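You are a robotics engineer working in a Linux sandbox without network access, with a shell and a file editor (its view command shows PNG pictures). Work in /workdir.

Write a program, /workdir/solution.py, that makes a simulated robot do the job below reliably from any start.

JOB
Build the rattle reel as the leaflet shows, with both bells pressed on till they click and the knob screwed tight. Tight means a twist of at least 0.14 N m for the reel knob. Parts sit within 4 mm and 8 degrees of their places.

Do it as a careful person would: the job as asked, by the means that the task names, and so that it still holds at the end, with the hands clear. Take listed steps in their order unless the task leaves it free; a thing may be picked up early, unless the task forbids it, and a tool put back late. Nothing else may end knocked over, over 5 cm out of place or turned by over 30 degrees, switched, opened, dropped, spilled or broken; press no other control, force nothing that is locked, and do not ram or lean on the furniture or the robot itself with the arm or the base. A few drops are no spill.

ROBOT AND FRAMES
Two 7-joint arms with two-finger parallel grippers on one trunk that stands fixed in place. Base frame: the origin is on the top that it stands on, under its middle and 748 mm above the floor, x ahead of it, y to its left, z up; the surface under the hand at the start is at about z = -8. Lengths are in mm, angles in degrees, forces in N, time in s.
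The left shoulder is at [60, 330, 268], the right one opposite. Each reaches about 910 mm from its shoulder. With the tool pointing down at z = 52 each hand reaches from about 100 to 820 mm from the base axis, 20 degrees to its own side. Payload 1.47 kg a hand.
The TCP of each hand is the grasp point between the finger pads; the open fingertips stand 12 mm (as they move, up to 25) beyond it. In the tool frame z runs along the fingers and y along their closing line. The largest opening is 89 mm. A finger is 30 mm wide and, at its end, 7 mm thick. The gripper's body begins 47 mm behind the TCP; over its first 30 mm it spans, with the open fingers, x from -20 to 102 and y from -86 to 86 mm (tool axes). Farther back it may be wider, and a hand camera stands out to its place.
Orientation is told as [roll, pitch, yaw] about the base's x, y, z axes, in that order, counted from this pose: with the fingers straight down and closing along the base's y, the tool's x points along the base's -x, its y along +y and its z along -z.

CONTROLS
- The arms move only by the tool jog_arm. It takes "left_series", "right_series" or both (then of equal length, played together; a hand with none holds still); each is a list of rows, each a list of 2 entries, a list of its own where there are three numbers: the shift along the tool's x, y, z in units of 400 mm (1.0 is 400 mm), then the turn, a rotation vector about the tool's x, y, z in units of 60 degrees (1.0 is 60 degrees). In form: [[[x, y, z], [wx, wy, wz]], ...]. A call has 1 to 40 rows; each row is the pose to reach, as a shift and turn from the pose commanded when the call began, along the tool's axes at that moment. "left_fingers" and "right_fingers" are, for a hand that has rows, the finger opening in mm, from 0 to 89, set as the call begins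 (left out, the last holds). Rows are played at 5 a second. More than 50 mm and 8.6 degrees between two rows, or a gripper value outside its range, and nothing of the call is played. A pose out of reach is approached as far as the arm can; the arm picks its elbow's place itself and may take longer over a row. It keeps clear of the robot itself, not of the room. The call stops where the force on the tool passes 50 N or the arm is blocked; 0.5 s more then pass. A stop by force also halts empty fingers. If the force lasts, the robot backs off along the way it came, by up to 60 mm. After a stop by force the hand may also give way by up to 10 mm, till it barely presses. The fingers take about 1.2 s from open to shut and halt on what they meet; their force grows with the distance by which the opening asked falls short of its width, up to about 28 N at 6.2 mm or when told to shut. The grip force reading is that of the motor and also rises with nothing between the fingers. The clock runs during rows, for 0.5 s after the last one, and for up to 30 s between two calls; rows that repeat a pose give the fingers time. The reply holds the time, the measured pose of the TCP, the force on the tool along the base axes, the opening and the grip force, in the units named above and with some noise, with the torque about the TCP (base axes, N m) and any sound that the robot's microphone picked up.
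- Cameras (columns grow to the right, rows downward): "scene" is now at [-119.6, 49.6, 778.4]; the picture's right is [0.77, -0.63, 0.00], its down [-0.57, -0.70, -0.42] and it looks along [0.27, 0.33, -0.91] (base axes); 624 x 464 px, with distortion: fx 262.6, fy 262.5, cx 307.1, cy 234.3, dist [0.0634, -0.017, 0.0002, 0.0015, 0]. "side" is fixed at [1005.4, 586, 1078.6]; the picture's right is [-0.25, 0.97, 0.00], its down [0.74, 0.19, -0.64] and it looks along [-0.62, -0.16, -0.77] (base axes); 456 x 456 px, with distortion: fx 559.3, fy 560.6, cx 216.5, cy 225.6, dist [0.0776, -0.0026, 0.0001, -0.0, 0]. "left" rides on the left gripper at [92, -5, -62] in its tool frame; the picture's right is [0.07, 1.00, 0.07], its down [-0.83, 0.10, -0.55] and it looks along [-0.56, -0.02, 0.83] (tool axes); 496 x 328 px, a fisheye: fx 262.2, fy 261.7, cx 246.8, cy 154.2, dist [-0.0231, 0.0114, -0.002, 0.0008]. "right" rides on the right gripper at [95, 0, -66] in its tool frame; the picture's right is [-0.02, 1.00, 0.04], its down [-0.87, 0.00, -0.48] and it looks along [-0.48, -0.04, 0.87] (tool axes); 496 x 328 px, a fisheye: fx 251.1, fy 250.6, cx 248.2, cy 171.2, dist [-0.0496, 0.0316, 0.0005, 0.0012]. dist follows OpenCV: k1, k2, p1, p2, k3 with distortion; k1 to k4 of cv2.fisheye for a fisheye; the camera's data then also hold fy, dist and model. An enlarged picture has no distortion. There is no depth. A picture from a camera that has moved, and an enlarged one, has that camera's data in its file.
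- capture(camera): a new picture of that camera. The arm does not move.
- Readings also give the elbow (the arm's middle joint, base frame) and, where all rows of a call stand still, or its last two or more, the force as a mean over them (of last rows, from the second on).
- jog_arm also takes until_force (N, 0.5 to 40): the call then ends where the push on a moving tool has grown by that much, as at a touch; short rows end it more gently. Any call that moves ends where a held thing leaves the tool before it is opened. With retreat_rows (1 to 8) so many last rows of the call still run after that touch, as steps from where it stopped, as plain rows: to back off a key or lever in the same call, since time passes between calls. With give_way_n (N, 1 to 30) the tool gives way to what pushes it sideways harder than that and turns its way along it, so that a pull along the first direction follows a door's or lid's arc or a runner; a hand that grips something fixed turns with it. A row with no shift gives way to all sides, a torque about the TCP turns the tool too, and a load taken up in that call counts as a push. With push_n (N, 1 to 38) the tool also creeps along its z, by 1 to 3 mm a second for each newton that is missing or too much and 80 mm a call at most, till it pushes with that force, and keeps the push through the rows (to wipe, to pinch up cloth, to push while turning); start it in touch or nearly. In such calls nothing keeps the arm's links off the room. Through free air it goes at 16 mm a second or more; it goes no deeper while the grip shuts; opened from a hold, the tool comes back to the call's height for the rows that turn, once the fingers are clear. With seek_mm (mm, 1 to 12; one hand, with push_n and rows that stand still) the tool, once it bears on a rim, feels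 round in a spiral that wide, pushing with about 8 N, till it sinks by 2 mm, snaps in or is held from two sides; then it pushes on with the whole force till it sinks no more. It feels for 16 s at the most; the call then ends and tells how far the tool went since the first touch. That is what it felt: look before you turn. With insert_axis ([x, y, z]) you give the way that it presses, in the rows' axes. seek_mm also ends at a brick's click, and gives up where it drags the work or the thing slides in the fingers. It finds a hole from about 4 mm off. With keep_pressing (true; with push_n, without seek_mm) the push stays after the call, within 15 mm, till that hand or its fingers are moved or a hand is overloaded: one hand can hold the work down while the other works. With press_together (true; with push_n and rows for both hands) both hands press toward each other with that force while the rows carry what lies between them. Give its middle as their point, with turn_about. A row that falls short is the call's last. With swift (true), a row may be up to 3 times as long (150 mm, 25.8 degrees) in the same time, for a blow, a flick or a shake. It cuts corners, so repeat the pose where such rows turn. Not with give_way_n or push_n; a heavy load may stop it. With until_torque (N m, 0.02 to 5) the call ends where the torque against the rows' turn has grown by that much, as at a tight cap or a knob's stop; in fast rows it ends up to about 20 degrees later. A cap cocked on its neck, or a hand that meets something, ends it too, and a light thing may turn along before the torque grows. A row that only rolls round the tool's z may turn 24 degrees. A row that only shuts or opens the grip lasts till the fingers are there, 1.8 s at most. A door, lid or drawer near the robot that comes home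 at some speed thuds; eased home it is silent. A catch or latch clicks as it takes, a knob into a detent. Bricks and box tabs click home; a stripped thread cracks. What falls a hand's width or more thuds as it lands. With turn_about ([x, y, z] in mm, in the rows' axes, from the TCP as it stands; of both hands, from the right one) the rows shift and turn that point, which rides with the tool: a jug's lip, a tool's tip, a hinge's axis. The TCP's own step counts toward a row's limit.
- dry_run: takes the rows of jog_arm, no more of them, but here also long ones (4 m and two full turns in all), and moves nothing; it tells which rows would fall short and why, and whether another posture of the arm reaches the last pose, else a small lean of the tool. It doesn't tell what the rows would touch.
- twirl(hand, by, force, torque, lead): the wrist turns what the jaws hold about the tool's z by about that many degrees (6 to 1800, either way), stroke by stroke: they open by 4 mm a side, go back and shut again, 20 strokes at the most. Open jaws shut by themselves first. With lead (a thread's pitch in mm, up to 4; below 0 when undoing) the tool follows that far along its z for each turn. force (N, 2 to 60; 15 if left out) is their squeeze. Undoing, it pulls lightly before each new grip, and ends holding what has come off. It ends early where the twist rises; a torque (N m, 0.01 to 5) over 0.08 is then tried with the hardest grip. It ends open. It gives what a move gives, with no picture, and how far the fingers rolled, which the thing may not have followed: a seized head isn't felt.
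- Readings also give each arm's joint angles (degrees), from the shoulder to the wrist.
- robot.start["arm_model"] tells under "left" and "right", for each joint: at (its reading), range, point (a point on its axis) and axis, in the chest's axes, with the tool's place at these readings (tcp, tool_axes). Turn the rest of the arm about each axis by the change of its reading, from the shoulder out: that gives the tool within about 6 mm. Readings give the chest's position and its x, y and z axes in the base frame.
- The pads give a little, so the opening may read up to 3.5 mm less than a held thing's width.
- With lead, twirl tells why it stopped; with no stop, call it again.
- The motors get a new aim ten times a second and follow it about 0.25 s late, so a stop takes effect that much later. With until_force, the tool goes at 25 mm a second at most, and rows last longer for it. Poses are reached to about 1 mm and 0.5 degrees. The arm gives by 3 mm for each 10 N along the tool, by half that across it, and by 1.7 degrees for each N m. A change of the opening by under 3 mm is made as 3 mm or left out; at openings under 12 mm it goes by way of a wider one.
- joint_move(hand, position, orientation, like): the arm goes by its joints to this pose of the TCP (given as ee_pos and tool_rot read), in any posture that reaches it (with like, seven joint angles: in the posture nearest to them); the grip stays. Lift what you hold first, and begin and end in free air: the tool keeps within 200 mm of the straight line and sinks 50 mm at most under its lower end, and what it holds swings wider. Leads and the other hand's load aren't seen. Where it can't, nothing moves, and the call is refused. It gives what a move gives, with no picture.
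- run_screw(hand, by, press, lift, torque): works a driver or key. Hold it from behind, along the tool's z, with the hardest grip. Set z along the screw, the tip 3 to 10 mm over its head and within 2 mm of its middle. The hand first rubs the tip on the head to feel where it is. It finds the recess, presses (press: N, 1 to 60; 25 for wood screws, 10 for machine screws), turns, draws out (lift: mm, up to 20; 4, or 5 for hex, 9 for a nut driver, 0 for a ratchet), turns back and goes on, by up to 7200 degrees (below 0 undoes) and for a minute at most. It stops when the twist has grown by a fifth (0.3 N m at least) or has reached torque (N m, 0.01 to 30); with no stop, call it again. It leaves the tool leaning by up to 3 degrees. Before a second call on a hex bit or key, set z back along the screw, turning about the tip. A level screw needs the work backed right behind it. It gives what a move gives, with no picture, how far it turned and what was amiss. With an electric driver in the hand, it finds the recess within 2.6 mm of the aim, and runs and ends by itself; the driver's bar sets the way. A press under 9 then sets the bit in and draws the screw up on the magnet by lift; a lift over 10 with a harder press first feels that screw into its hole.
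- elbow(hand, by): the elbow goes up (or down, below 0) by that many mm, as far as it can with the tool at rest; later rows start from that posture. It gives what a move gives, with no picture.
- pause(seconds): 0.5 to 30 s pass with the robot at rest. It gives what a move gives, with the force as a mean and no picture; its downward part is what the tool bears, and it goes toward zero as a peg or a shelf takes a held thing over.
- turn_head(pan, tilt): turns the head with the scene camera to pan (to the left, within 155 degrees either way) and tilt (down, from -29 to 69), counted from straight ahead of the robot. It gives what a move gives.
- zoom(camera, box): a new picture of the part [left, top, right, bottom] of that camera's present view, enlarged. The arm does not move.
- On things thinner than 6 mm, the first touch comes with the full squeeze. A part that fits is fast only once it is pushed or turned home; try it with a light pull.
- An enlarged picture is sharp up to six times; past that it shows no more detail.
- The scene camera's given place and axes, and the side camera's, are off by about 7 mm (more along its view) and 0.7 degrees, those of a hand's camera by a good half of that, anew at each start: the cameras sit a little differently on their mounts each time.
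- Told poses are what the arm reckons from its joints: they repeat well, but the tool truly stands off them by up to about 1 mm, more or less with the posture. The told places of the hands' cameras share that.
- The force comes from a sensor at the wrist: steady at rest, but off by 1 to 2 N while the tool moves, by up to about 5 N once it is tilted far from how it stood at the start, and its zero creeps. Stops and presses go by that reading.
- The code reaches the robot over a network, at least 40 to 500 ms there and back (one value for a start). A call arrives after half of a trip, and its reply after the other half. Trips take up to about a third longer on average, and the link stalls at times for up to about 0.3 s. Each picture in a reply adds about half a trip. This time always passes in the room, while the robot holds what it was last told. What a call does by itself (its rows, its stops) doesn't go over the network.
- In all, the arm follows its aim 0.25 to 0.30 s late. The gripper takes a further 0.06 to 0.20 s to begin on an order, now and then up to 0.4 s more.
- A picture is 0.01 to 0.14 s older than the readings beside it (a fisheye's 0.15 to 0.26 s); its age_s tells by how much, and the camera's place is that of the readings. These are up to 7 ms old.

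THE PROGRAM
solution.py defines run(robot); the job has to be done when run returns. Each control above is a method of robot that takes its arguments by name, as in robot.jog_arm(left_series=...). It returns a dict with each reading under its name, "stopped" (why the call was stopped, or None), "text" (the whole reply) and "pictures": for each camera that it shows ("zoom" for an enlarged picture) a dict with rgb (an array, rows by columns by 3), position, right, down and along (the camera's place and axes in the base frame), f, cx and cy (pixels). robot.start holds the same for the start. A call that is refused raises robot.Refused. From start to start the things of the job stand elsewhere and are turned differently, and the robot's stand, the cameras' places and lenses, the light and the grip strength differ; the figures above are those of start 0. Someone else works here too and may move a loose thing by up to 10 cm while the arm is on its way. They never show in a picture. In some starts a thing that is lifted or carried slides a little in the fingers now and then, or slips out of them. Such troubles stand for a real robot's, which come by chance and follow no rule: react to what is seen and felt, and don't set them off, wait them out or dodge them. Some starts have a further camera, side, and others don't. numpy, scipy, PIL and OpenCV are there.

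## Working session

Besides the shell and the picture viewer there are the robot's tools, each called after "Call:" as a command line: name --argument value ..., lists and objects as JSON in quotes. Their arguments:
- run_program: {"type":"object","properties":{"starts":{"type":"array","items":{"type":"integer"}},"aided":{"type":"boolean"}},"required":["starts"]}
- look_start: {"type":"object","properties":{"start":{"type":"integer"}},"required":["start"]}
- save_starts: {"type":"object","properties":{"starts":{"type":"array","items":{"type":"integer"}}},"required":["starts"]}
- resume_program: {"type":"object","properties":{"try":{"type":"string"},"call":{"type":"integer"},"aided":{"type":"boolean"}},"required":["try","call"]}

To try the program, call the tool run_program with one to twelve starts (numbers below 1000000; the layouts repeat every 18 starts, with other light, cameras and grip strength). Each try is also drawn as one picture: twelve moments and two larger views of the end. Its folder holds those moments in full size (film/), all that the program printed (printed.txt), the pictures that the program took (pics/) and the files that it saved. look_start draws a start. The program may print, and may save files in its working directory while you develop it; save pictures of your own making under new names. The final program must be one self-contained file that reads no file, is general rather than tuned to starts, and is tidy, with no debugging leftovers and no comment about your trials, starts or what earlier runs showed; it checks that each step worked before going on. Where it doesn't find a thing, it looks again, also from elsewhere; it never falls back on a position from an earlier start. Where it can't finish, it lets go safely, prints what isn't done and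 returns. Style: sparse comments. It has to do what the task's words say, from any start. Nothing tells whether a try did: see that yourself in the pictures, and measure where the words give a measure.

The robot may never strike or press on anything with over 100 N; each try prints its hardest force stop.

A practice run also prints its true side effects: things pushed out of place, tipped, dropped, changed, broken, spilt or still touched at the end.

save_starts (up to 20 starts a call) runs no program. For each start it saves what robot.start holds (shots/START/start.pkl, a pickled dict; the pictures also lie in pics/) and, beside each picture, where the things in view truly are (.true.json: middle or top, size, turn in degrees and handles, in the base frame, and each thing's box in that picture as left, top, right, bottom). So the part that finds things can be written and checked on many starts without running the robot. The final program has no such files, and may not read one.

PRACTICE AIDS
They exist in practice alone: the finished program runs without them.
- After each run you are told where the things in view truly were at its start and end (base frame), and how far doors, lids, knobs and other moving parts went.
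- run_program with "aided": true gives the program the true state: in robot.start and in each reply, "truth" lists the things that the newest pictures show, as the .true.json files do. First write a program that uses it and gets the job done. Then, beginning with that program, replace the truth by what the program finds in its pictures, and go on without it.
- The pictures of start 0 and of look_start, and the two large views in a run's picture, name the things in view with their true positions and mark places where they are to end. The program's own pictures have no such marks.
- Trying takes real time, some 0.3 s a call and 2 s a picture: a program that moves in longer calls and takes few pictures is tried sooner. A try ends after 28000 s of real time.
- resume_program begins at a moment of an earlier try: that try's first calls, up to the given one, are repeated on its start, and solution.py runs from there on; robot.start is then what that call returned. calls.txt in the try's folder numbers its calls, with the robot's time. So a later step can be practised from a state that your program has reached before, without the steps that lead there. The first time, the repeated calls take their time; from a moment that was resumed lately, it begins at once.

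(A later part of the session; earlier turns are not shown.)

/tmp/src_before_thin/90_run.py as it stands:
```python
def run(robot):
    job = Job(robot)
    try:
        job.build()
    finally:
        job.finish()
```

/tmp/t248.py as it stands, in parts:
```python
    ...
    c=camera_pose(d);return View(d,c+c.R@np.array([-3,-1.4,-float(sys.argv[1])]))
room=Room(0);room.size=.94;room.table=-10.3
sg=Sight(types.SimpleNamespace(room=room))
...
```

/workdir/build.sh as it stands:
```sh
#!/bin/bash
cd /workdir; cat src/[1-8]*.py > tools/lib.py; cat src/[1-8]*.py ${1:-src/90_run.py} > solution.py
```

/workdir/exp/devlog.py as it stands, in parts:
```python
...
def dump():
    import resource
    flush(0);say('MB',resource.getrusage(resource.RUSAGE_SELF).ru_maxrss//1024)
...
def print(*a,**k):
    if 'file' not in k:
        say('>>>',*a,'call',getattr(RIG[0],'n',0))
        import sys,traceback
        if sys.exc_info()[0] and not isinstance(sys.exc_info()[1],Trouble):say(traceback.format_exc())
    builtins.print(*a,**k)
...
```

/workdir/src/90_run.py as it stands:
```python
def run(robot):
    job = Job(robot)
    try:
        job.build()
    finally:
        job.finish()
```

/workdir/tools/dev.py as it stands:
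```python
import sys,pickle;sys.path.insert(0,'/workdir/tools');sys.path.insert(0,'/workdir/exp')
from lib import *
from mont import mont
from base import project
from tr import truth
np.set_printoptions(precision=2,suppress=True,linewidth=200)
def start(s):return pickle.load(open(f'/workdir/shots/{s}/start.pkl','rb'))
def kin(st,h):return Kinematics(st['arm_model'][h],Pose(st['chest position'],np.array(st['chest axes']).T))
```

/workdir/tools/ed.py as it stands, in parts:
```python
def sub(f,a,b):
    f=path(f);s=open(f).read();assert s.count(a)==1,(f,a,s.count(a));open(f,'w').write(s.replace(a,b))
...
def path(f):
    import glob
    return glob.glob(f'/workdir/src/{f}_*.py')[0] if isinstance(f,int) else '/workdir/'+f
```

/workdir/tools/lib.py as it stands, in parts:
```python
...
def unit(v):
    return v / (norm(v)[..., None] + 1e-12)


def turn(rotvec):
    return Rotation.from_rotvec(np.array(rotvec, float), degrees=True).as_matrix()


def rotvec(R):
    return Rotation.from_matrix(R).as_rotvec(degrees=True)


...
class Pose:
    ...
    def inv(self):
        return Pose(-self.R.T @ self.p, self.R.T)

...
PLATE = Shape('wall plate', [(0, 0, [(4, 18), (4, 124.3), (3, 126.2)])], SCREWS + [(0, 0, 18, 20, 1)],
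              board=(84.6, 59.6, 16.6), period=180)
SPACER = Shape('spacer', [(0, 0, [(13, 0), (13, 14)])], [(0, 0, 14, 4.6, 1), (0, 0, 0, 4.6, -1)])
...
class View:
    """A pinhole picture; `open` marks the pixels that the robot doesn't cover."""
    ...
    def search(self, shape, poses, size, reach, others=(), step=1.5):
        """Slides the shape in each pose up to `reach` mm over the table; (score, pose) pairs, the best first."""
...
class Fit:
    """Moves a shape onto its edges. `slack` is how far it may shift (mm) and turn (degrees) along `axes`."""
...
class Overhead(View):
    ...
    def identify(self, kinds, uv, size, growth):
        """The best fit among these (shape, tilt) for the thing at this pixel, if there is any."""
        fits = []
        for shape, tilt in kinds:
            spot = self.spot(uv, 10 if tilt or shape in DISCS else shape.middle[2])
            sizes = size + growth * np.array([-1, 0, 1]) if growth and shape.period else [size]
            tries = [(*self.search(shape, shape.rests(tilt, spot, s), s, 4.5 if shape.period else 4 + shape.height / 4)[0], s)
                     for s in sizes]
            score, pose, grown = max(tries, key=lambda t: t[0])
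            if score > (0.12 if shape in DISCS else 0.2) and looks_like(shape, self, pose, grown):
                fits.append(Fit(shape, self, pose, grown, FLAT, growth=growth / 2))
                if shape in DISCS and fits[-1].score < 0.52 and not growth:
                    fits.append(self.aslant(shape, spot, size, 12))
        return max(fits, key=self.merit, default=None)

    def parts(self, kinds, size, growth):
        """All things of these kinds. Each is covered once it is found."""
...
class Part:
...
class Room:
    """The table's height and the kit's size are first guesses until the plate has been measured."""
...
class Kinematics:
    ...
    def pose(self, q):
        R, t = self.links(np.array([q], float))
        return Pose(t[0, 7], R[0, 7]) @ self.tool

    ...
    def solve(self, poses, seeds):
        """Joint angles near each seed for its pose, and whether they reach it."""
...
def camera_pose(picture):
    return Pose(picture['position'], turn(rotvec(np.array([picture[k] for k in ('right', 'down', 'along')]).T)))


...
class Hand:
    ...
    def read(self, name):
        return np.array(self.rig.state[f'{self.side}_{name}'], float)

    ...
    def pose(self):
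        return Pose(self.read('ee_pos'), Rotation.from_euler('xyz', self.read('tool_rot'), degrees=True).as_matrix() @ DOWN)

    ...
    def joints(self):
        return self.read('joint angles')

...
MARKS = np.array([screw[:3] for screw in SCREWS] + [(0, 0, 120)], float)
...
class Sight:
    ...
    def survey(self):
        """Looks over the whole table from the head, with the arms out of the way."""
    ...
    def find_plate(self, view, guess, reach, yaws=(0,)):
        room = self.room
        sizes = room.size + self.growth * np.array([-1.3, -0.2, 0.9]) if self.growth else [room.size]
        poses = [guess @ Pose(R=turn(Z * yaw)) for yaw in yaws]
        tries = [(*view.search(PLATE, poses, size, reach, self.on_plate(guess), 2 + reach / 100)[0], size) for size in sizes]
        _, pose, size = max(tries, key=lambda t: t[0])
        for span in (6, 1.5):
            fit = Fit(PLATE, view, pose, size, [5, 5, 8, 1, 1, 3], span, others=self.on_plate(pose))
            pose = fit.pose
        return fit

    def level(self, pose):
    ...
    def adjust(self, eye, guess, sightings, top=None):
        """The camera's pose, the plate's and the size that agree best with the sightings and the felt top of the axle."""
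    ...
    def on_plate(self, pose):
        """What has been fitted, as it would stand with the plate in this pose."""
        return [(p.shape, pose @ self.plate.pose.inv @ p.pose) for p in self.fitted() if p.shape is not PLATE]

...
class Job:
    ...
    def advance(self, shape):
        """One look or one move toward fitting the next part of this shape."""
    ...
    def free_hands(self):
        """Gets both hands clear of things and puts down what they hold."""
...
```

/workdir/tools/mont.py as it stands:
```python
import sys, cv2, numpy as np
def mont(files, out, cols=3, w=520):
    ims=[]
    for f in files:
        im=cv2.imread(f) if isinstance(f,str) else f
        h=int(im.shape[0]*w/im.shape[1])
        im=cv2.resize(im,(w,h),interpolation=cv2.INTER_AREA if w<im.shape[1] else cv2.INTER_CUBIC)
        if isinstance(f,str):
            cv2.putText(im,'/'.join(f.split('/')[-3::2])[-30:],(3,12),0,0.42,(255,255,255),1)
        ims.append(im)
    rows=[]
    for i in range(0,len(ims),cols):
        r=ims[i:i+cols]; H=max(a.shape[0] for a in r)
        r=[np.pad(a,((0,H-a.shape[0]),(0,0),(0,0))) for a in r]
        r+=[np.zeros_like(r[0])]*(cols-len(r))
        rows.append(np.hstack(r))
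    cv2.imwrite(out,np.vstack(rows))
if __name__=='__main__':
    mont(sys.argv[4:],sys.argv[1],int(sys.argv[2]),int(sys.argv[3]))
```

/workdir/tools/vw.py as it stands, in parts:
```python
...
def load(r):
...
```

```bash
cd /workdir && ./build.sh && grep -E 'calib|adjust|feel|inspect|dismiss|PICK' runs/041_start248/out.txt | cut -c1-230
```

```text
[62] adjust [343.48 -52.49 -11.54] 0.9405
[81] feel [343.65 -52.42 107.15] 107.64136013499785
[81] adjust [343.52 -52.56 -11.  ] 0.9401
[81] calib right [ 3.71 -0.8   1.26] [-0.12 -0.31  0.31] size 0.9401 table -11.00 [343.5 -52.6 -11. ] yaw 7.0 tilt 0.1 scene err [-3.82 -9.73 -6.  ]  ERR[-0.4 -0.5 -0.7] y-0 t0
[125] adjust [344.17 -50.97 -11.24] 0.9401
[125] calib left [ 4.17 -2.84 -6.49] [ 0.05  0.15 -0.07] size 0.9401 table -11.00 [344.2 -51.  -11.2] yaw 7.1 tilt 0.1 scene err [-3.82 -9.73 -6.  ]  ERR[ 0.2  1.  -0.9] y0 t0
[125] PICK spacer fit left cost 4.9 lean 38 [  33.   34.   46.  108.  -10.   84. -153.] call 61
[135] inspect v 22 spacer [132.1 -45.1 -11. ] yaw -0.0 tilt 0.0 moved [1.3 1. ] sp0.80  ERR[ 0.1 -0.1 -1.4] y0 t0
[175] PICK pegged disc fit left cost 4.5 lean 38 [  27.  -32.  -45.  165.    4.   67. -137.] call 88
[179] inspect v 27 pegged disc [224.2 283.7 -11. ] yaw 53.9 tilt 0.0 moved [-0.7  4.1] pe0.76  ERR[-0.8  1.7 -0.9] y-0 t0
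[229] inspect v 32 bell [230.3 122.1   0.2] yaw 76.5 tilt 94.0 moved [0.  3.3] be0.81  ERR[-0.6  2.  -0.7] y180 t94
[232] inspect v 33 bell [ 247.8 -136.2    0.2] yaw 25.1 tilt 94.0 moved [0.7 3.5] be0.78  ERR[-0.5  1.5 -0.7] y-180 t94
[232] PICK bell lay left cost 17.8 lean -30 [ 81.  23.   2. 111. -34.  60. -51.] call 120
[241] inspect v 34 bell [ 247.6 -136.8    0.2] yaw 25.6 tilt 94.0 moved [-0.2 -0.7] be0.80  ERR[-0.7  0.8 -0.7] y-179 t94
[269] PICK bell fit left cost 4.0 lean 0 [  44.   19.   45.  123.  -19.   45. -129.] call 137
[273] inspect v 37 bell [  77.7 -156.3  -11. ] yaw 0.0 tilt 0.0 moved [-1.5  0.4] be0.73  ERR[-0.3  0.7 -0.5] y0 t0
[340] PICK bell lay left cost 17.6 lean 0 [ 53. -25.   0. 166.   0.  39. -51.] call 187
[354] inspect v 44 bell [230.  122.2   0.2] yaw 76.6 tilt 94.0 moved [-0.3  0.1] be0.71  ERR[-0.9  2.1 -0.7] y180 t94
[380] PICK bell lay left cost 12.0 lean -42 [68. 46.  0. 75. 15. 99. 20.] call 204
[386] inspect v 47 bell [ 161.8 -131.5    0.2] yaw 135.6 tilt 94.0 moved [ 1.5 -1.5] be0.75  ERR[ 0.7 -0.3 -0.7] y-113 t94
[416] PICK bell fit left cost 3.5 lean 0 [ 71.  27.  -0. 102.   0.  50.  81.] call 224
[420] inspect v 50 bell [ 242.1 -211.1  -11. ] yaw -20.0 tilt 0.0 moved [ 0.9 -0.4] be0.76  ERR[ 0.1  0.9 -0.5] y0 t0
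```

```bash
cd /workdir && python3 - <<'E'
import json,glob
L=[[ (f[-13:-10],json.load(open(f))) for f in sorted(glob.glob(f'runs/{r}_start248/pics/*_zoom.json'))] for r in('039','041')]
for (i,a),(j,b) in list(zip(*L))[5:56]:
    print(i,a['position'],a['f'],'|',j,b['position'],b['f'])
E
```

```text
017 [318.0, -19.2, 453.7] 424.5 | 017 [318.4, -19.1, 453.5] 425.3
019 [313.4, -43.3, 393.2] 687.7 | 019 [314.2, -42.5, 394.1] 693.1
022 [496.8, -133.7, 271.3] 315.0 | 022 [497.1, -133.2, 271.5] 315.0
025 [505.0, -48.3, 278.7] 329.3 | 025 [505.3, -48.3, 278.5] 327.2
029 [244.9, -17.4, 251.8] 438.2 | 029 [245.0, -17.8, 251.9] 439.1
032 [363.3, -19.7, 322.2] 498.6 | 032 [364.3, -20.1, 322.6] 498.8
034 [419.9, -183.9, 284.7] 505.8 | 034 [419.9, -183.8, 285.0] 505.8
052 [161.3, -22.5, 418.4] 338.8 | 052 [161.3, -22.4, 417.7] 337.3
053 [161.7, -22.5, 418.3] 347.6 | 053 [161.5, -22.3, 417.5] 348.1
062 [313.9, -41.9, 387.8] 692.1 | 061 [312.9, -42.3, 387.3] 689.1
066 [291.9, -216.5, 265.2] 199.8 | 065 [291.9, -215.7, 264.6] 200.2
068 [216.2, 46.0, 273.0] 199.3 | 067 [216.0, 46.3, 271.9] 199.9
072 [244.3, -89.2, 246.5] 442.1 | 071 [244.5, -88.9, 245.3] 439.0
074 [351.4, -91.2, 316.9] 493.0 | 073 [350.9, -90.4, 316.7] 492.8
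077 [458.2, 43.9, 279.5] 500.9 | 076 [457.7, 44.3, 279.4] 504.7
083 [122.3, -29.3, 201.5] 1178.7 | 082 [120.9, -28.9, 200.6] 1200.3
089 [121.9, -25.6, 126.3] 1038.9 | 088 [123.4, -27.4, 126.2] 1077.6
094 [372.0, -38.6, 267.4] 1038.9 | 093 [372.0, -38.3, 270.3] 1077.6
095 [372.0, -38.6, 267.3] 512.4 | 094 [371.9, -38.3, 270.3] 525.2
112 [370.3, -39.0, 266.9] 512.6 | 107 [371.3, -38.2, 268.5] 519.2
116 [214.2, 264.0, 212.4] 550.9 | 111 [213.6, 264.9, 212.0] 558.5
125 [210.9, 267.7, 137.2] 409.3 | 121 [212.2, 268.9, 137.7] 418.2
130 [432.2, -38.7, 282.4] 409.3 | 125 [432.9, -38.0, 285.3] 418.2
131 [432.3, -38.6, 282.5] 563.9 | 126 [433.0, -37.5, 285.6] 576.5
145 [434.4, -39.4, 283.4] 567.5 | 139 [434.1, -38.6, 286.6] 578.9
148 [216.9, -145.7, 229.0] 1468.1 | 143 [209.3, 99.8, 228.8] 1468.1
151 [208.8, 98.8, 229.0] 1448.5 | 145 [226.2, -163.0, 228.1] 1470.3
154 [125.9, -194.5, 110.3] 1003.8 | 149 [126.7, -192.6, 110.3] 1022.6
161 [126.6, -198.4, 35.8] 1031.2 | 154 [126.6, -194.1, 34.8] 1068.3
166 [121.6, -171.7, 196.3] 1031.2 | 159 [120.9, -171.3, 197.1] 1068.3
176 [13.1, -211.5, 166.1] 1164.7 | 169 [24.4, -91.1, 165.8] 1191.6
182 [9.3, -212.5, 91.2] 996.6 | 175 [23.7, -89.7, 90.7] 1033.4
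187 [311.0, -93.3, 223.9] 996.6 | 179 [269.8, -141.8, 224.7] 1033.4
188 [311.0, -93.3, 223.9] 387.8 | 180 [269.7, -141.7, 224.6] 481.4
202 [309.7, -93.1, 223.0] 384.6 | 193 [269.0, -140.9, 223.3] 480.0
205 [307.8, -92.3, 222.8] 387.8 | 196 [270.6, -141.7, 224.0] 481.0
226 [307.3, -92.2, 222.3] 385.9 | 217 [270.7, -141.9, 224.6] 481.7
231 [205.9, 26.0, 160.1] 1141.6 | 222 [206.9, 26.5, 159.5] 1164.7
240 [204.4, 25.7, 85.7] 980.7 | 229 [205.7, 26.5, 84.4] 998.7
243 [229.0, -200.0, 161.0] 980.7 | 232 [228.9, -201.3, 159.8] 998.7
253 [188.1, -157.1, 201.5] 1070.6 | 241 [255.4, -226.3, 85.9] 897.2
262 [190.1, -152.7, 125.7] 1022.6 | 250 [256.7, -226.4, 12.1] 1052.2
267 [233.6, -250.0, 95.5] 1022.6 | 254 [221.5, -203.9, 201.4] 1052.2
276 [231.0, -79.2, 166.5] 1166.1 | 264 [325.3, -196.2, 166.3] 1190.1
278 [204.8, -150.9, 418.2] 358.8 | 270 [326.2, -196.9, 89.8] 1030.1
279 [204.9, -150.9, 418.1] 344.7 | 274 [399.8, 52.5, 223.7] 1030.1
281 [163.7, -158.7, 230.2] 1448.5 | 275 [399.8, 52.5, 223.6] 478.2
285 [107.5, -198.7, 166.4] 1164.7 | 288 [399.5, 51.1, 224.1] 479.1
287 [140.4, -163.0, 418.4] 355.4 | 291 [402.0, 50.9, 224.8] 481.7
288 [140.5, -163.1, 417.9] 343.7 | 309 [402.3, 50.2, 224.6] 478.9
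```

```bash
cd /workdir && cat > /tmp/t248c.py <<'E'
import sys, json,pickle; sys.path.insert(0,'tools')
import numpy as np, cv2, types
from PIL import Image
import lib
from lib import *
np.set_printoptions(precision=2,suppress=True,linewidth=200)
P='runs/039_start248/pics/'
def view(i):
    d=json.load(open(P+f'{i:03d}_zoom.json')); d['rgb']=np.array(Image.open(P+f'{i:03d}_zoom.png').convert('RGB'))
    return View(d,camera_pose(d))
C=pickle.load(open('runs/041_start248/cal.pkl','rb'))[2]
room=Room(0);room.size=C['size'];room.table=-11.
sg=Sight(types.SimpleNamespace(room=room));sg.growth=0
g=Pose(*C['guess']);room.parts.append(Part(PLATE,g));eye=C['eye']
S=[]
for i,(p,R,r) in zip((62,66,68,72,74,77),C['s']):
    v=view(i);f=sg.find_plate(v,g,24);t=Pose(v.camera.p-R@eye,R)
    S.append((t,(t.inv(f.pose(MARKS*f.size))-eye)/f.size))
    print(i,(f.pose.p-g.p)@R,rotvec(f.pose.R@g.R.T),'| 041',(Pose(p,R)(eye+r*C['size'])[:4].mean(0)-g(MARKS*C['size'])[:4].mean(0))@R)
_ls=lib.least_squares
def ls(*a,**k):
    r=_ls(*a,**k);print('   ',k['loss'],r.x,round(r.cost,1),r.nfev,r.status);return r
lib.least_squares=ls
for s in (S,[(Pose(p,R),r) for p,R,r in C['s']]):
    c,pl,sz=sg.adjust(eye,g,s);print(c.p-eye,rotvec(c.R),pl.p,sz)
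E
python3 /tmp/t248c.py; grep -h 'calib' runs/0[2-3]*/out.txt | sed -E 's/.*calib (left|right) (\[[^]]*\]).*table ([-0-9.]+) \[ *([-0-9.]+) +([-0-9.]+) +([-0-9.]+) *\].*/\3 \6/' | awk '{printf "%.1f\n",$2-$1}' | sort -n | uniq -c | tr '\n' ';'
```

```text
62 [-5.16  4.64  5.84] [0.17 0.1  0.07] | 041 [-5.02  4.07  5.47]
66 [-4.9   0.8   7.07] [ 0.35  0.1  -0.02] | 041 [-5.32  0.92  7.13]
68 [-3.25  3.22  5.24] [ 0.05 -0.11 -0.15] | 041 [-3.32  2.61  6.73]
72 [-5.77  4.93  6.13] [0.32 0.03 0.12] | 041 [-5.89  4.67  6.3 ]
74 [-6.63  1.66  5.07] [ 0.28 -0.02 -0.1 ] | 041 [-6.22  1.9   5.41]
77 [-3.48  2.49  6.49] [ 0.08 -0.08  0.06] | 041 [-3.39  2.64  6.54]
    soft_l1 [ 1.08 -0.56 -1.22  0.5   0.22 -0.36  0.1   0.18 -0.58  0.95 -0.09  0.07  0.  ] 19.2 10 2
    cauchy [ 1.08 -0.56 -1.22  0.5   0.22 -0.36  0.1   0.18 -0.58  0.94 -0.09  0.07  0.  ] 19.2 7 3
[ 4.32 -2.25 -6.09] [ 0.25  0.11 -0.18] [344.19 -50.82 -11.29] 0.9401287393522205
    soft_l1 [ 1.04 -0.71 -1.3   0.09  0.3  -0.13  0.09  0.17 -0.48  0.73 -0.17  0.04  0.  ] 17.7 10 2
    cauchy [ 1.04 -0.71 -1.3   0.09  0.3  -0.13  0.09  0.17 -0.48  0.73 -0.18  0.04  0.  ] 17.7 3 2
[ 4.17 -2.84 -6.49] [ 0.05  0.15 -0.07] [344.17 -50.97 -11.24] 0.9401287393522205
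      1 -0.9;      1 -0.8;      2 -0.7;      1 -0.6;      2 -0.5;      1 -0.4;      1 -0.3;      1 -0.2;      6 -0.1;     21 -0.0;     31 0.0;      5 0.1;      3 0.2;      2 0.3;      2 0.5;      1 0.7;      2 1.1;
```

```bash
cd /workdir && cat > /tmp/t248d.py <<'E'
exec(open('/tmp/t248c.py').read().split("C=pickle")[0])
CC=pickle.load(open('runs/041_start248/cal.pkl','rb'));C=CC[1]
room=Room(0)
sg=Sight(types.SimpleNamespace(room=room))
g=Pose(*C['guess']);room.parts.append(Part(PLATE,g));eye=C['eye']
S=[]
for i,(p,R,r) in zip((19,22,25,29,32,34),C['s']):
    v=view(i);f=sg.find_plate(v,g,24);t=Pose(v.camera.p-R@eye,R)
    S.append((t,(t.inv(f.pose(MARKS*f.size))-eye)/f.size))
    print(i,f.score,f.size,S[-1][1][[0,4]].ravel(),'| 041',r[[0,4]].ravel())
_ls=lib.least_squares
def ls(*a,**k):
    r=_ls(*a,**k);print('   ',k['loss'],r.x,round(r.cost,1),r.nfev,r.status);return r
lib.least_squares=ls
for s in (S,[(Pose(p,R),r) for p,R,r in C['s']]):
  for top in(None,C['top']):
    c,pl,sz=sg.adjust(eye,g,s,top);print(c.p-eye,rotvec(c.R),pl.p,sz)
E
python3 /tmp/t248d.py; paste <(sed -n 28,75p runs/039_start248/calls.txt) <(sed -n 28,75p runs/041_start248/calls.txt) | tr '\n' ';'
```

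```text
19 0.8805404033558308 0.9345 [-136.24  -69.59  388.39 -140.99    2.71  278.49] | 041 [-134.63  -69.33  388.63 -139.17    2.46  278.38]
22 0.8239111812401119 0.9345 [-156.11 -171.26  280.88  -72.9  -170.68  178.88] | 041 [-156.59 -171.01  280.8   -73.35 -170.32  178.82]
25 0.8602726419926503 0.9345 [-34.13 241.88 288.76 -58.54 170.07 181.17] | 041 [-34.32 242.42 288.73 -58.76 170.52 181.2 ]
29 0.8077346706743719 0.9345 [ -73.03  -70.1   260.25 -115.45    2.15  158.71] | 041 [ -72.42  -69.54  260.19 -114.56    2.76  158.57]
32 0.8079008671816993 0.9345 [-283.11  -27.62  220.61 -162.6     0.87  175.93] | 041 [-284.13  -29.18  220.96 -163.58   -0.79  176.35]
34 0.8788785636412162 0.9345 [ -68.78   84.    323.27 -108.97    1.5   228.9 ] | 041 [ -67.69   83.4   322.97 -108.18    1.02  228.61]
    soft_l1 [ 0.79 -0.2   0.   -0.3  -0.34  0.34 -0.08  0.11 -0.5  -0.42  0.83 -0.09 -1.2 ] 11.4 12 2
    cauchy [ 0.79 -0.2   0.   -0.3  -0.34  0.34 -0.08  0.11 -0.5  -0.42  0.83 -0.09 -1.2 ] 11.4 3 2
[ 3.15 -0.79  0.02] [-0.15 -0.17  0.17] [343.77 -53.18  -9.43] 0.9380503619874301
    soft_l1 [ 0.78 -0.19  0.23 -0.34 -0.36  0.47 -0.08  0.14 -0.   -0.42  0.86 -0.11 -1.17] 14.3 8 2
    cauchy [ 0.78 -0.19  0.23 -0.34 -0.36  0.47 -0.08  0.14 -0.   -0.42  0.86 -0.11 -1.17] 14.4 4 2
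[ 3.12 -0.74  1.14] [-0.17 -0.18  0.23] [343.68 -52.99 -10.86] 0.9389772128425746
    soft_l1 [ 0.93 -0.2   0.34 -0.26 -0.62  0.66 -0.1   0.19 -0.73 -0.24  0.84 -0.11 -1.13] 21.8 17 4
    cauchy [ 0.93 -0.2   0.34 -0.26 -0.62  0.66 -0.1   0.19 -0.73 -0.24  0.84 -0.11 -1.13] 21.8 3 2
[ 3.72 -0.78  1.68] [-0.13 -0.31  0.33] [343.48 -52.49 -11.54] 0.9404809487090652
    soft_l1 [ 0.93 -0.2   0.25 -0.25 -0.61  0.62 -0.09  0.19  0.   -0.24  0.81 -0.1  -1.14] 22.0 9 2
    cauchy [ 0.93 -0.2   0.25 -0.25 -0.61  0.62 -0.09  0.19 -0.   -0.24  0.81 -0.1  -1.14] 22.0 3 2
[ 3.71 -0.8   1.26] [-0.12 -0.31  0.31] [343.52 -52.56 -11.  ] 0.9401287393522205
28 63.7 s zoom	28 61.8 s zoom;29 65.5 s joint_move	29 63.6 s joint_move;30 67.6 s jog_arm	30 65.7 s jog_arm;31 68.6 s jog_arm	31 66.7 s jog_arm;32 71.0 s jog_arm	32 69.0 s jog_arm;33 72.0 s jog_arm	33 70.1 s jog_arm;34 76.1 s jog_arm	34 73.8 s jog_arm;35 77.1 s jog_arm	35 74.8 s jog_arm;36 78.2 s jog_arm	36 75.8 s jog_arm;37 79.2 s jog_arm	37 76.9 s jog_arm;38 80.2 s jog_arm	38 77.9 s jog_arm;39 81.8 s jog_arm	39 79.6 s jog_arm;40 83.5 s jog_arm	40 81.2 s jog_arm;41 86.6 s joint_move	41 84.5 s joint_move;42 86.7 s zoom	42 84.5 s zoom;43 86.9 s zoom	43 84.7 s zoom;44 97.5 s joint_move	44 95.2 s joint_move;45 100.2 s joint_move	45 97.1 s joint_move;46 102.1 s joint_move	46 99.7 s joint_move;47 104.4 s joint_move	47 102.0 s joint_move;48 107.4 s joint_move	48 104.3 s joint_move;49 107.5 s zoom	49 104.4 s zoom;50 111.0 s joint_move	50 107.0 s joint_move;51 113.5 s joint_move	51 109.5 s joint_move;52 113.6 s zoom	52 109.6 s zoom;53 116.7 s joint_move	53 112.7 s joint_move;54 116.8 s zoom	54 112.8 s zoom;55 120.1 s joint_move	55 116.2 s joint_move;56 123.3 s joint_move	56 119.3 s joint_move;57 123.4 s zoom	57 119.4 s zoom;58 125.3 s joint_move	58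 121.3 s joint_move;59 125.4 s zoom	59 121.4 s zoom;60 129.0 s joint_move	60 125.0 s joint_move;61 129.1 s zoom	61 125.0 s zoom;62 133.1 s joint_move	62 129.0 s joint_move;63 136.1 s joint_move	63 132.0 s joint_move;64 137.1 s joint_move	64 133.0 s joint_move;65 138.7 s jog_arm	65 134.6 s jog_arm;66 139.0 s zoom	66 134.7 s zoom;67 140.5 s jog_arm	67 136.1 s jog_arm;68 145.1 s jog_arm	68 140.6 s jog_arm;69 146.1 s jog_arm	69 141.7 s jog_arm;70 147.3 s jog_arm	70 143.1 s jog_arm;71 147.4 s zoom	71 143.2 s zoom;72 149.1 s jog_arm	72 144.9 s jog_arm;73 151.8 s joint_move	73 147.6 s joint_move;74 153.7 s joint_move	74 149.5 s joint_move;75 153.8 s zoom	75 149.6 s zoom;
```

```bash
cd /workdir && cat > /tmp/t9.py <<'E'
import pickle,glob,re,numpy as np
out=[]
for d in sorted(glob.glob('runs/0[2-4]*/')):
    try:
        T=None
        with open(d+'views.pkl','rb') as f:
            for _ in range(12):
                v=pickle.load(f)
                T=T or [t for t in v['truth'] or [] if t['name']=='reel wall plate']
        t=T[0];txt=open(d+'out.txt').read()
        m=re.search(r'calib (\w+).*size ([\d.]+) table ([-\d.]+)',txt)
        s=(t['size'][0]+t['size'][1])/290
        be=[float(x) for x in re.findall(r'inspect.*tilt 0.0.* be([\d.]+)',txt)]
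        out.append((round(float(m[2])-s,4),round(float(m[3])-t['foot_top_z'][0],1),d[5:-1],min(be,default=0)))
    except Exception as e:pass
for o in sorted(out):print(*o,end=' | ')
E
python3 /tmp/t9.py
sed -i 's/room.size=.94;room.table=-10.3/room.size=float(sys.argv[2]);room.table=-10.5/' /tmp/t248.py; echo; python3 /tmp/t248.py 4 .93 | grep -v colour | sed 's/np.float64//g'
```

```text
-0.0044 0.2 035_start176 0.71 | -0.0041 1.1 022_start44 0 | -0.0038 -0.3 021_start65 0.62 | -0.0036 0.1 020_start50 0.73 | -0.0035 -0.1 033_start148 0.68 | -0.0027 -0.1 035_start148 0.68 | -0.0023 -0.4 035_start166 0.73 | -0.0018 -0.7 028_start119 0.71 | -0.0017 -0.8 033_start155 0.47 | -0.0017 0.4 033_start157 0.59 | -0.0016 -0.5 024_start220 0.72 | -0.0016 -0.3 020_start71 0.63 | -0.0015 -0.0 035_start179 0.74 | -0.0015 0.1 028_start126 0.7 | -0.0014 0.2 035_start167 0.74 | -0.0014 0.4 022_start113 0.77 | -0.0013 -1.0 041_start248 0.73 | -0.0013 0.7 035_start163 0.7 | -0.0012 0.3 028_start123 0.51 | -0.0012 0.5 020_start44 0 | -0.0011 -0.3 032_start126 0.69 | -0.0011 0.3 021_start66 0.76 | -0.0011 0.3 035_start165 0.72 | -0.0009 -0.1 021_start62 0.71 | -0.0009 0.2 022_start108 0.71 | -0.0008 -0.0 022_start111 0.78 | -0.0008 0.5 020_start48 0.71 | -0.0008 0.5 033_start147 0.72 | -0.0006 -0.4 022_start112 0.69 | -0.0005 0.5 033_start144 0.62 | -0.0002 -0.3 024_start222 0.7 | 0.0001 0.2 028_start129 0.65 | 0.0002 -0.1 033_start153 0.66 | 0.0005 0.1 021_start55 0.7 | 0.0008 -0.6 028_start125 0.75 | 0.0009 -0.3 028_start117 0.72 | 0.0011 0.1 024_start217 0.72 | 0.0012 -0.9 021_start89 0.62 | 0.0012 0.7 020_start43 0.69 | 0.0013 0.6 022_start43 0.7 | 0.0014 -0.0 033_start159 0.67 | 0.0016 -1.1 020_start46 0.73 | 0.002 -0.2 035_start178 0.72 | 0.0021 -0.5 021_start68 0.69 | 0.0021 -0.5 022_start110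 0.7 | 0.0021 -0.3 028_start121 0.67 | 0.0026 -0.2 028_start124 0.71 | 0.0029 -0.5 021_start61 0.74 | 0.0037 -0.5 021_start64 0.6 | 0.0039 -0.7 033_start160 0.68 | 
176 True [((0.73), 1), ((0.57), 0), ((0.57), 0)] first 0.57
276 True [((0.71), 1), ((0.49), 0), ((0.49), 0)] first 0.49
281 True [((0.77), 2), ((0.57), 0), ((0.56), 0)] first 0.57
285 True [((0.71), 1), ((0.48), 0), ((0.48), 0)] first 0.48
293 True [((0.73), 1), ((0.52), 0), ((0.51), 0)] first 0.5
328 True [((0.71), 1), ((0.48), 0), ((0.48), 0)] first 0.47
```

```bash
cd /workdir && cat > tools/replay.py <<'E'
"""dev: replays the first steps of a try on its recorded pictures"""
import sys, json,pickle,glob; sys.path.insert(0,'tools')
import numpy as np
from PIL import Image
import lib
from lib import *
np.set_printoptions(precision=2,suppress=True,linewidth=200)
run,start=sys.argv[1:3]
files=sorted(glob.glob(f'runs/{run}_start{start}/pics/*_zoom.json'))
class R:
    class Refused(Exception):pass
    def __init__(s):s.start=pickle.load(open(f'shots/{start}/start.pkl','rb'))
    def jog_arm(s,**k):
        h=[h for h in job.rig.hands if h.side+'_series' in k][0];r=k[h.side+'_series'][-1]
        p=h.pose@Pose(np.array(r[0])*400,turn(np.array(r[1])*60))
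        q,_=h.arm.solve([p],h.joints[None])
        return {'stopped':None,'text':'',h.side+'_ee_pos':p.p,h.side+'_joint angles':q[0]}
    def joint_move(s,hand,position,like,orientation):
        return {'stopped':None,'text':'',hand+'_ee_pos':position,hand+'_tool_rot':orientation,hand+'_joint angles':like}
    def zoom(s,camera,box):
        f=files.pop(0);d=json.load(open(f));d['rgb']=np.array(Image.open(f[:-4]+'png').convert('RGB'))
        for h in job.rig.hands:
            if h.side==camera:print(f[-13:],camera,box,(h.pose@h.camera).p-d['position'])
        return {'pictures':{'zoom':d}}
_ls=lib.least_squares
def ls(*a,**k):
    r=_ls(*a,**k);print('   ',k['loss'],r.x,round(r.cost,1),r.nfev,r.status);return r
lib.least_squares=ls
_fp=Sight.find_plate
def fp(s,*a,**k):
    f=_fp(s,*a,**k);print('      plate %.2f'%f.score,f.size,f.pose.p,round(f.pose.tilt,1));return f
Sight.find_plate=fp
Sight.feel=lambda s,h,t:float(sys.argv[3])
job=Job(R());job.free_hands();job.sight.survey()
for _ in range(int(sys.argv[4])):
    job.advance(SPACER);print(job.room.size,job.room.table,[h.mount(h.camera.p)-h.camera.p for h in job.rig.hands])
E
python3 tools/replay.py 039 248 107.6 3; cat runs/039_start248/pics/000_left.json; echo; cat runs/041_start248/pics/000_left.json
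```

```text
017_zoom.json right [115, 22, 376, 284] [ 0.7   0.51 -0.34]
      plate 0.85 0.9345 [344.22 -53.87 -10.44] 0.1
019_zoom.json right [156, 63, 336, 243] [0.58 0.53 0.38]
      plate 0.88 0.9345 [345.32 -53.93  -8.62] 0.5
022_zoom.json right [0, 0, 218, 218] [ 0.07  0.37 -0.55]
      plate 0.82 0.9345 [342.33 -55.27  -8.4 ] 0.2
025_zoom.json right [277, 3, 496, 221] [-0.41  0.28 -0.27]
      plate 0.86 0.9345 [344.02 -51.96  -9.33] 0.4
029_zoom.json right [117, 25, 374, 281] [ 0.08 -0.26 -0.22]
      plate 0.81 0.9345 [346.06 -52.91  -8.66] 0.4
032_zoom.json right [136, 109, 354, 328] [ 0.53 -0.26  0.24]
      plate 0.81 0.9345 [343.41 -54.81 -10.11] 0.2
034_zoom.json right [137, 0, 355, 218] [-0.71  0.18  0.13]
      plate 0.88 0.9345 [342.48 -52.    -7.97] 0.3
    soft_l1 [ 0.79 -0.2   0.   -0.31 -0.34  0.33 -0.04  0.08 -0.5  -0.42  0.82 -0.09 -1.2 ] 11.3 12 2
    cauchy [ 0.79 -0.2   0.   -0.31 -0.34  0.33 -0.04  0.08 -0.5  -0.42  0.82 -0.09 -1.2 ] 11.4 3 2
    soft_l1 [ 0.78 -0.19  0.23 -0.34 -0.36  0.47 -0.05  0.11 -0.   -0.42  0.85 -0.11 -1.17] 14.5 8 2
    cauchy [ 0.78 -0.19  0.23 -0.34 -0.36  0.47 -0.05  0.11 -0.   -0.42  0.85 -0.11 -1.17] 14.5 6 2
0.9390325833725539 -10.905912021616317 [array([0., 0., 0.]), array([ 3.12, -0.75,  1.17])]
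052_zoom.json right [31, 21, 298, 287] [-34.17  12.85  -0.94]
053_zoom.json right [194, 21, 460, 288] [-34.57  12.85  -0.84]
0.9390325833725539 -10.905912021616317 [array([0., 0., 0.]), array([ 3.12, -0.75,  1.17])]
062_zoom.json left [174, 75, 336, 237] [-0.66 -0.13 -0.08]
      plate 0.88 0.9390325833725539 [347.78 -49.16 -17.76] 0.2
066_zoom.json left [16, 20, 213, 217] [ 0.02 -0.55 -0.36]
      plate 0.86 0.9390325833725539 [339.17 -50.24 -17.7 ] 0.4
068_zoom.json left [297, 18, 493, 215] [ 0.76 -0.22 -0.46]
      plate 0.78 0.9390325833725539 [344.94 -55.99 -16.25] 0.1
072_zoom.json left [140, 40, 371, 271] [ 0.01 -0.01 -0.83]
      plate 0.86 0.9390325833725539 [347.15 -45.99 -16.8 ] 0.3
074_zoom.json left [157, 123, 354, 320] [-0.91 -0.41 -0.33]
      plate 0.87 0.9390325833725539 [341.39 -50.1  -18.47] 0.3
077_zoom.json left [156, 14, 353, 211] [ 0.29 -0.43 -0.59]
      plate 0.58 0.9390325833725539 [344.21 -55.32 -12.18] 0.1
    soft_l1 [ 1.19 -0.55 -0.66  0.5  -0.3  -0.3   0.12  0.24 -3.71  0.78 -0.14  0.06  0.  ] 72.6 10 2
    cauchy [ 1.16 -0.54 -0.61  0.5  -0.29 -0.27  0.11  0.24 -4.46  0.78 -0.19  0.06  0.  ] 68.3 6 2
0.9390325833725539 -10.905912021616317 [array([ 4.64, -2.17, -3.05]), array([ 3.12, -0.75,  1.17])]
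{"position": [323.9, 216.7, 384.8], "right": [0.0171, 0.9998, -0.0076], "down": [0.8925, -0.0118, 0.451], "along": [0.4508, -0.0144, -0.8926], "f": 249.2, "cx": 251.3, "cy": 163.8, "fy": 248.8, "dist": [-0.0451, 0.019, -0.0009, 0.0009], "model": "fisheye", "age_s": 0.201}
{"position": [323.9, 216.7, 384.8], "right": [0.0171, 0.9998, -0.0076], "down": [0.8925, -0.0118, 0.451], "along": [0.4508, -0.0144, -0.8926], "f": 249.2, "cx": 251.3, "cy": 163.8, "fy": 248.8, "dist": [-0.0451, 0.019, -0.0009, 0.0009], "model": "fisheye", "age_s": 0.201}
```

```bash
cd /workdir && cat tools/ed.py && cp tools/lib.py /tmp/lib_v4.py && python3 - <<'E'
import sys;sys.path.insert(0,'tools')
from ed import *
sub(70,'''        for span in (6, 1.5):
            fit = Fit(PLATE, view, pose, size, [5, 5, 8, 1, 1, 3], span, others=self.on_plate(pose))
            pose = fit.pose
        return fit
''','''        fits = []
        for at in [pose + depth * unit(pose.p - view.camera.p) for depth in (0, -6, 6, -12, 12)]:
            for span in (6, 1.5):
                fit = Fit(PLATE, view, at, size, [5, 5, 8, 1, 1, 3], span, others=self.on_plate(at))
                at = fit.pose
            fits.append(fit)
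        return max(fits, key=lambda fit: fit.score)
''')
E
./build.sh; python3 tools/replay.py 039 248 107.6 3 | grep -v zoom.json; cat tools/vw.py
```

```text
def sub(f,a,b):
    f=path(f);s=open(f).read();assert s.count(a)==1,(f,a,s.count(a));open(f,'w').write(s.replace(a,b))
def between(f,a,b,new):
    f=path(f);s=open(f).read();i=s.index(a);j=s.index(b,i) if b else len(s);open(f,'w').write(s[:i]+new+s[j:])
def path(f):
    import glob
    return glob.glob(f'/workdir/src/{f}_*.py')[0] if isinstance(f,int) else '/workdir/'+f
      plate 0.85 0.9345 [344.22 -53.88 -10.45] 0.1
      plate 0.88 0.9345 [345.32 -53.93  -8.61] 0.5
      plate 0.83 0.9345 [342.33 -55.27  -8.39] 0.2
      plate 0.86 0.9345 [344.02 -51.96  -9.32] 0.4
      plate 0.81 0.9345 [346.06 -52.91  -8.66] 0.4
      plate 0.81 0.9345 [343.41 -54.81 -10.1 ] 0.2
      plate 0.88 0.9345 [342.48 -51.99  -7.97] 0.3
    soft_l1 [ 0.79 -0.2   0.   -0.31 -0.34  0.33 -0.04  0.08 -0.5  -0.42  0.82 -0.09 -1.2 ] 11.3 12 2
    cauchy [ 0.79 -0.2   0.   -0.31 -0.34  0.33 -0.04  0.08 -0.5  -0.42  0.82 -0.09 -1.2 ] 11.4 7 3
    soft_l1 [ 0.78 -0.19  0.23 -0.34 -0.36  0.47 -0.05  0.11  0.   -0.41  0.85 -0.11 -1.17] 14.4 8 2
    cauchy [ 0.78 -0.19  0.23 -0.34 -0.36  0.47 -0.05  0.11  0.   -0.41  0.85 -0.11 -1.17] 14.5 7 4
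0.939044913705175 -10.907468109593083 [array([0., 0., 0.]), array([ 3.12, -0.75,  1.17])]
0.939044913705175 -10.907468109593083 [array([0., 0., 0.]), array([ 3.12, -0.75,  1.17])]
      plate 0.88 0.939044913705175 [347.78 -49.16 -17.77] 0.2
      plate 0.86 0.939044913705175 [339.17 -50.23 -17.71] 0.4
      plate 0.78 0.939044913705175 [344.84 -55.92 -16.1 ] 0.1
      plate 0.86 0.939044913705175 [347.15 -45.99 -16.81] 0.3
      plate 0.87 0.939044913705175 [341.39 -50.11 -18.47] 0.3
      plate 0.76 0.939044913705175 [341.39 -57.6  -16.1 ] 0.1
    soft_l1 [ 1.05 -0.51 -1.17  0.57  0.21 -0.35  0.08  0.23 -0.5   0.9  -0.08  0.07  0.  ] 19.3 11 2
    cauchy [ 1.05 -0.51 -1.17  0.57  0.21 -0.35  0.08  0.23 -0.5   0.89 -0.08  0.07  0.  ] 19.4 3 2
0.939044913705175 -10.907468109593083 [array([ 4.2 , -2.06, -5.83]), array([ 3.12, -0.75,  1.17])]
import sys;sys.path.insert(0,'/workdir/tools')
from dev import *
import glob
def load(r):
    f=open(glob.glob(f'/workdir/runs/{r}/views.pkl')[-1],'rb');V=[]
    while 1:
        try:d=pickle.load(f)
        except Exception:break
        V+=d if isinstance(d,list) else[d]
    for d in V:
        if d['rgb'].ndim<3:d['rgb']=cv2.imdecode(d['rgb'],1);d['open']=cv2.imdecode(d['open'],0)>0
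    return V
def toview(d):
    v=View(dict(rgb=d['rgb'],f=d['f'],cx=d['c'][0],cy=d['c'][1]),Pose(*d['cam']),d['tool'] and Pose(*d['tool']));v.open=np.float32(d['open']);return v
def draw(d,tag=''):
    im=np.uint8(d['rgb']*(.6+.4*d['open'][...,None]))[:,:,::-1].copy();best={}
    for m in d['marks']:
        if m[0] not in best or m[3]>best[m[0]][3]:best[m[0]]=m
    for m in best.values():
        for uv,w in zip(m[1],m[2]):cv2.circle(im,np.int32(uv.round()),1,(255,255,0) if w>.4 else(255,0,255),-1)
    cv2.putText(im,tag+' '+' '.join(f'{m[0][:4]} {m[3]:.2f}' for m in best.values()),(3,18),0,.6,(255,255,255),2);return im
if __name__=='__main__':
    # vw.py cols width run:idx,idx run:idx ...
    ims=[]
    for a in sys.argv[3:]:
        r,ii=a.split(':');V=load(r)
        ims+=[draw(V[i],f"{r.split('start')[-1]}:{i}") for i in eval('['+ii+']')]
    mont(ims,'/tmp/a.png',int(sys.argv[1]),int(sys.argv[2]))
```

```bash
cd /workdir && grep -n "depth \* unit" src/70_sight.py && nproc && cat > /tmp/mkset.py <<'E'
import sys,re,glob,pickle;sys.path.insert(0,'/workdir/tools')
import numpy as np
S=[]
for d in sorted(glob.glob('/workdir/runs/0[2-4]*/')):
    try:txt=open(d+'out.txt').read();f=open(d+'views.pkl','rb')
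    except Exception:continue
    V=[]
    while 1:
        try:V.append(pickle.load(f))
        except Exception:break
    m=re.search(r'calib (\w+).*size ([\d.]+) table ([-\d.]+)',txt)
    if not m:continue
    for k in re.finditer(r'(inspect|dismiss) v (\d+) ([a-z ]+) \[([^\]]*)\] yaw (\S+) tilt (\S+)(.*)',txt):
        v=V[int(k[2])]
        if v['tool'] is None or not v['truth']:continue
        S.append(dict(run=d[14:-1],kind=k[1],i=int(k[2]),name=k[3],p=np.array(k[4].split(),float),yaw=float(k[5]),tilt=float(k[6]),rest=k[7],size=float(m[2]),table=float(m[3]),v={**v,'marks':[x[0] for x in v['marks']]}))
pickle.dump(S,open('/tmp/set.pkl','wb'))
import collections;print(collections.Counter((s['kind'],s['name']) for s in S))
E
python3 /tmp/mkset.py
```

```text
215:        for at in [pose + depth * unit(pose.p - view.camera.p) for depth in (0, -6, 6, -12, 12)]:
2
Counter({('inspect', 'bell'): 376, ('inspect', 'rung'): 202, ('inspect', 'spacer'): 89, ('inspect', 'pegged disc'): 82, ('inspect', 'cover disc'): 59, ('inspect', 'knob'): 56, ('dismiss', 'bell'): 41, ('dismiss', 'spacer'): 2})
```

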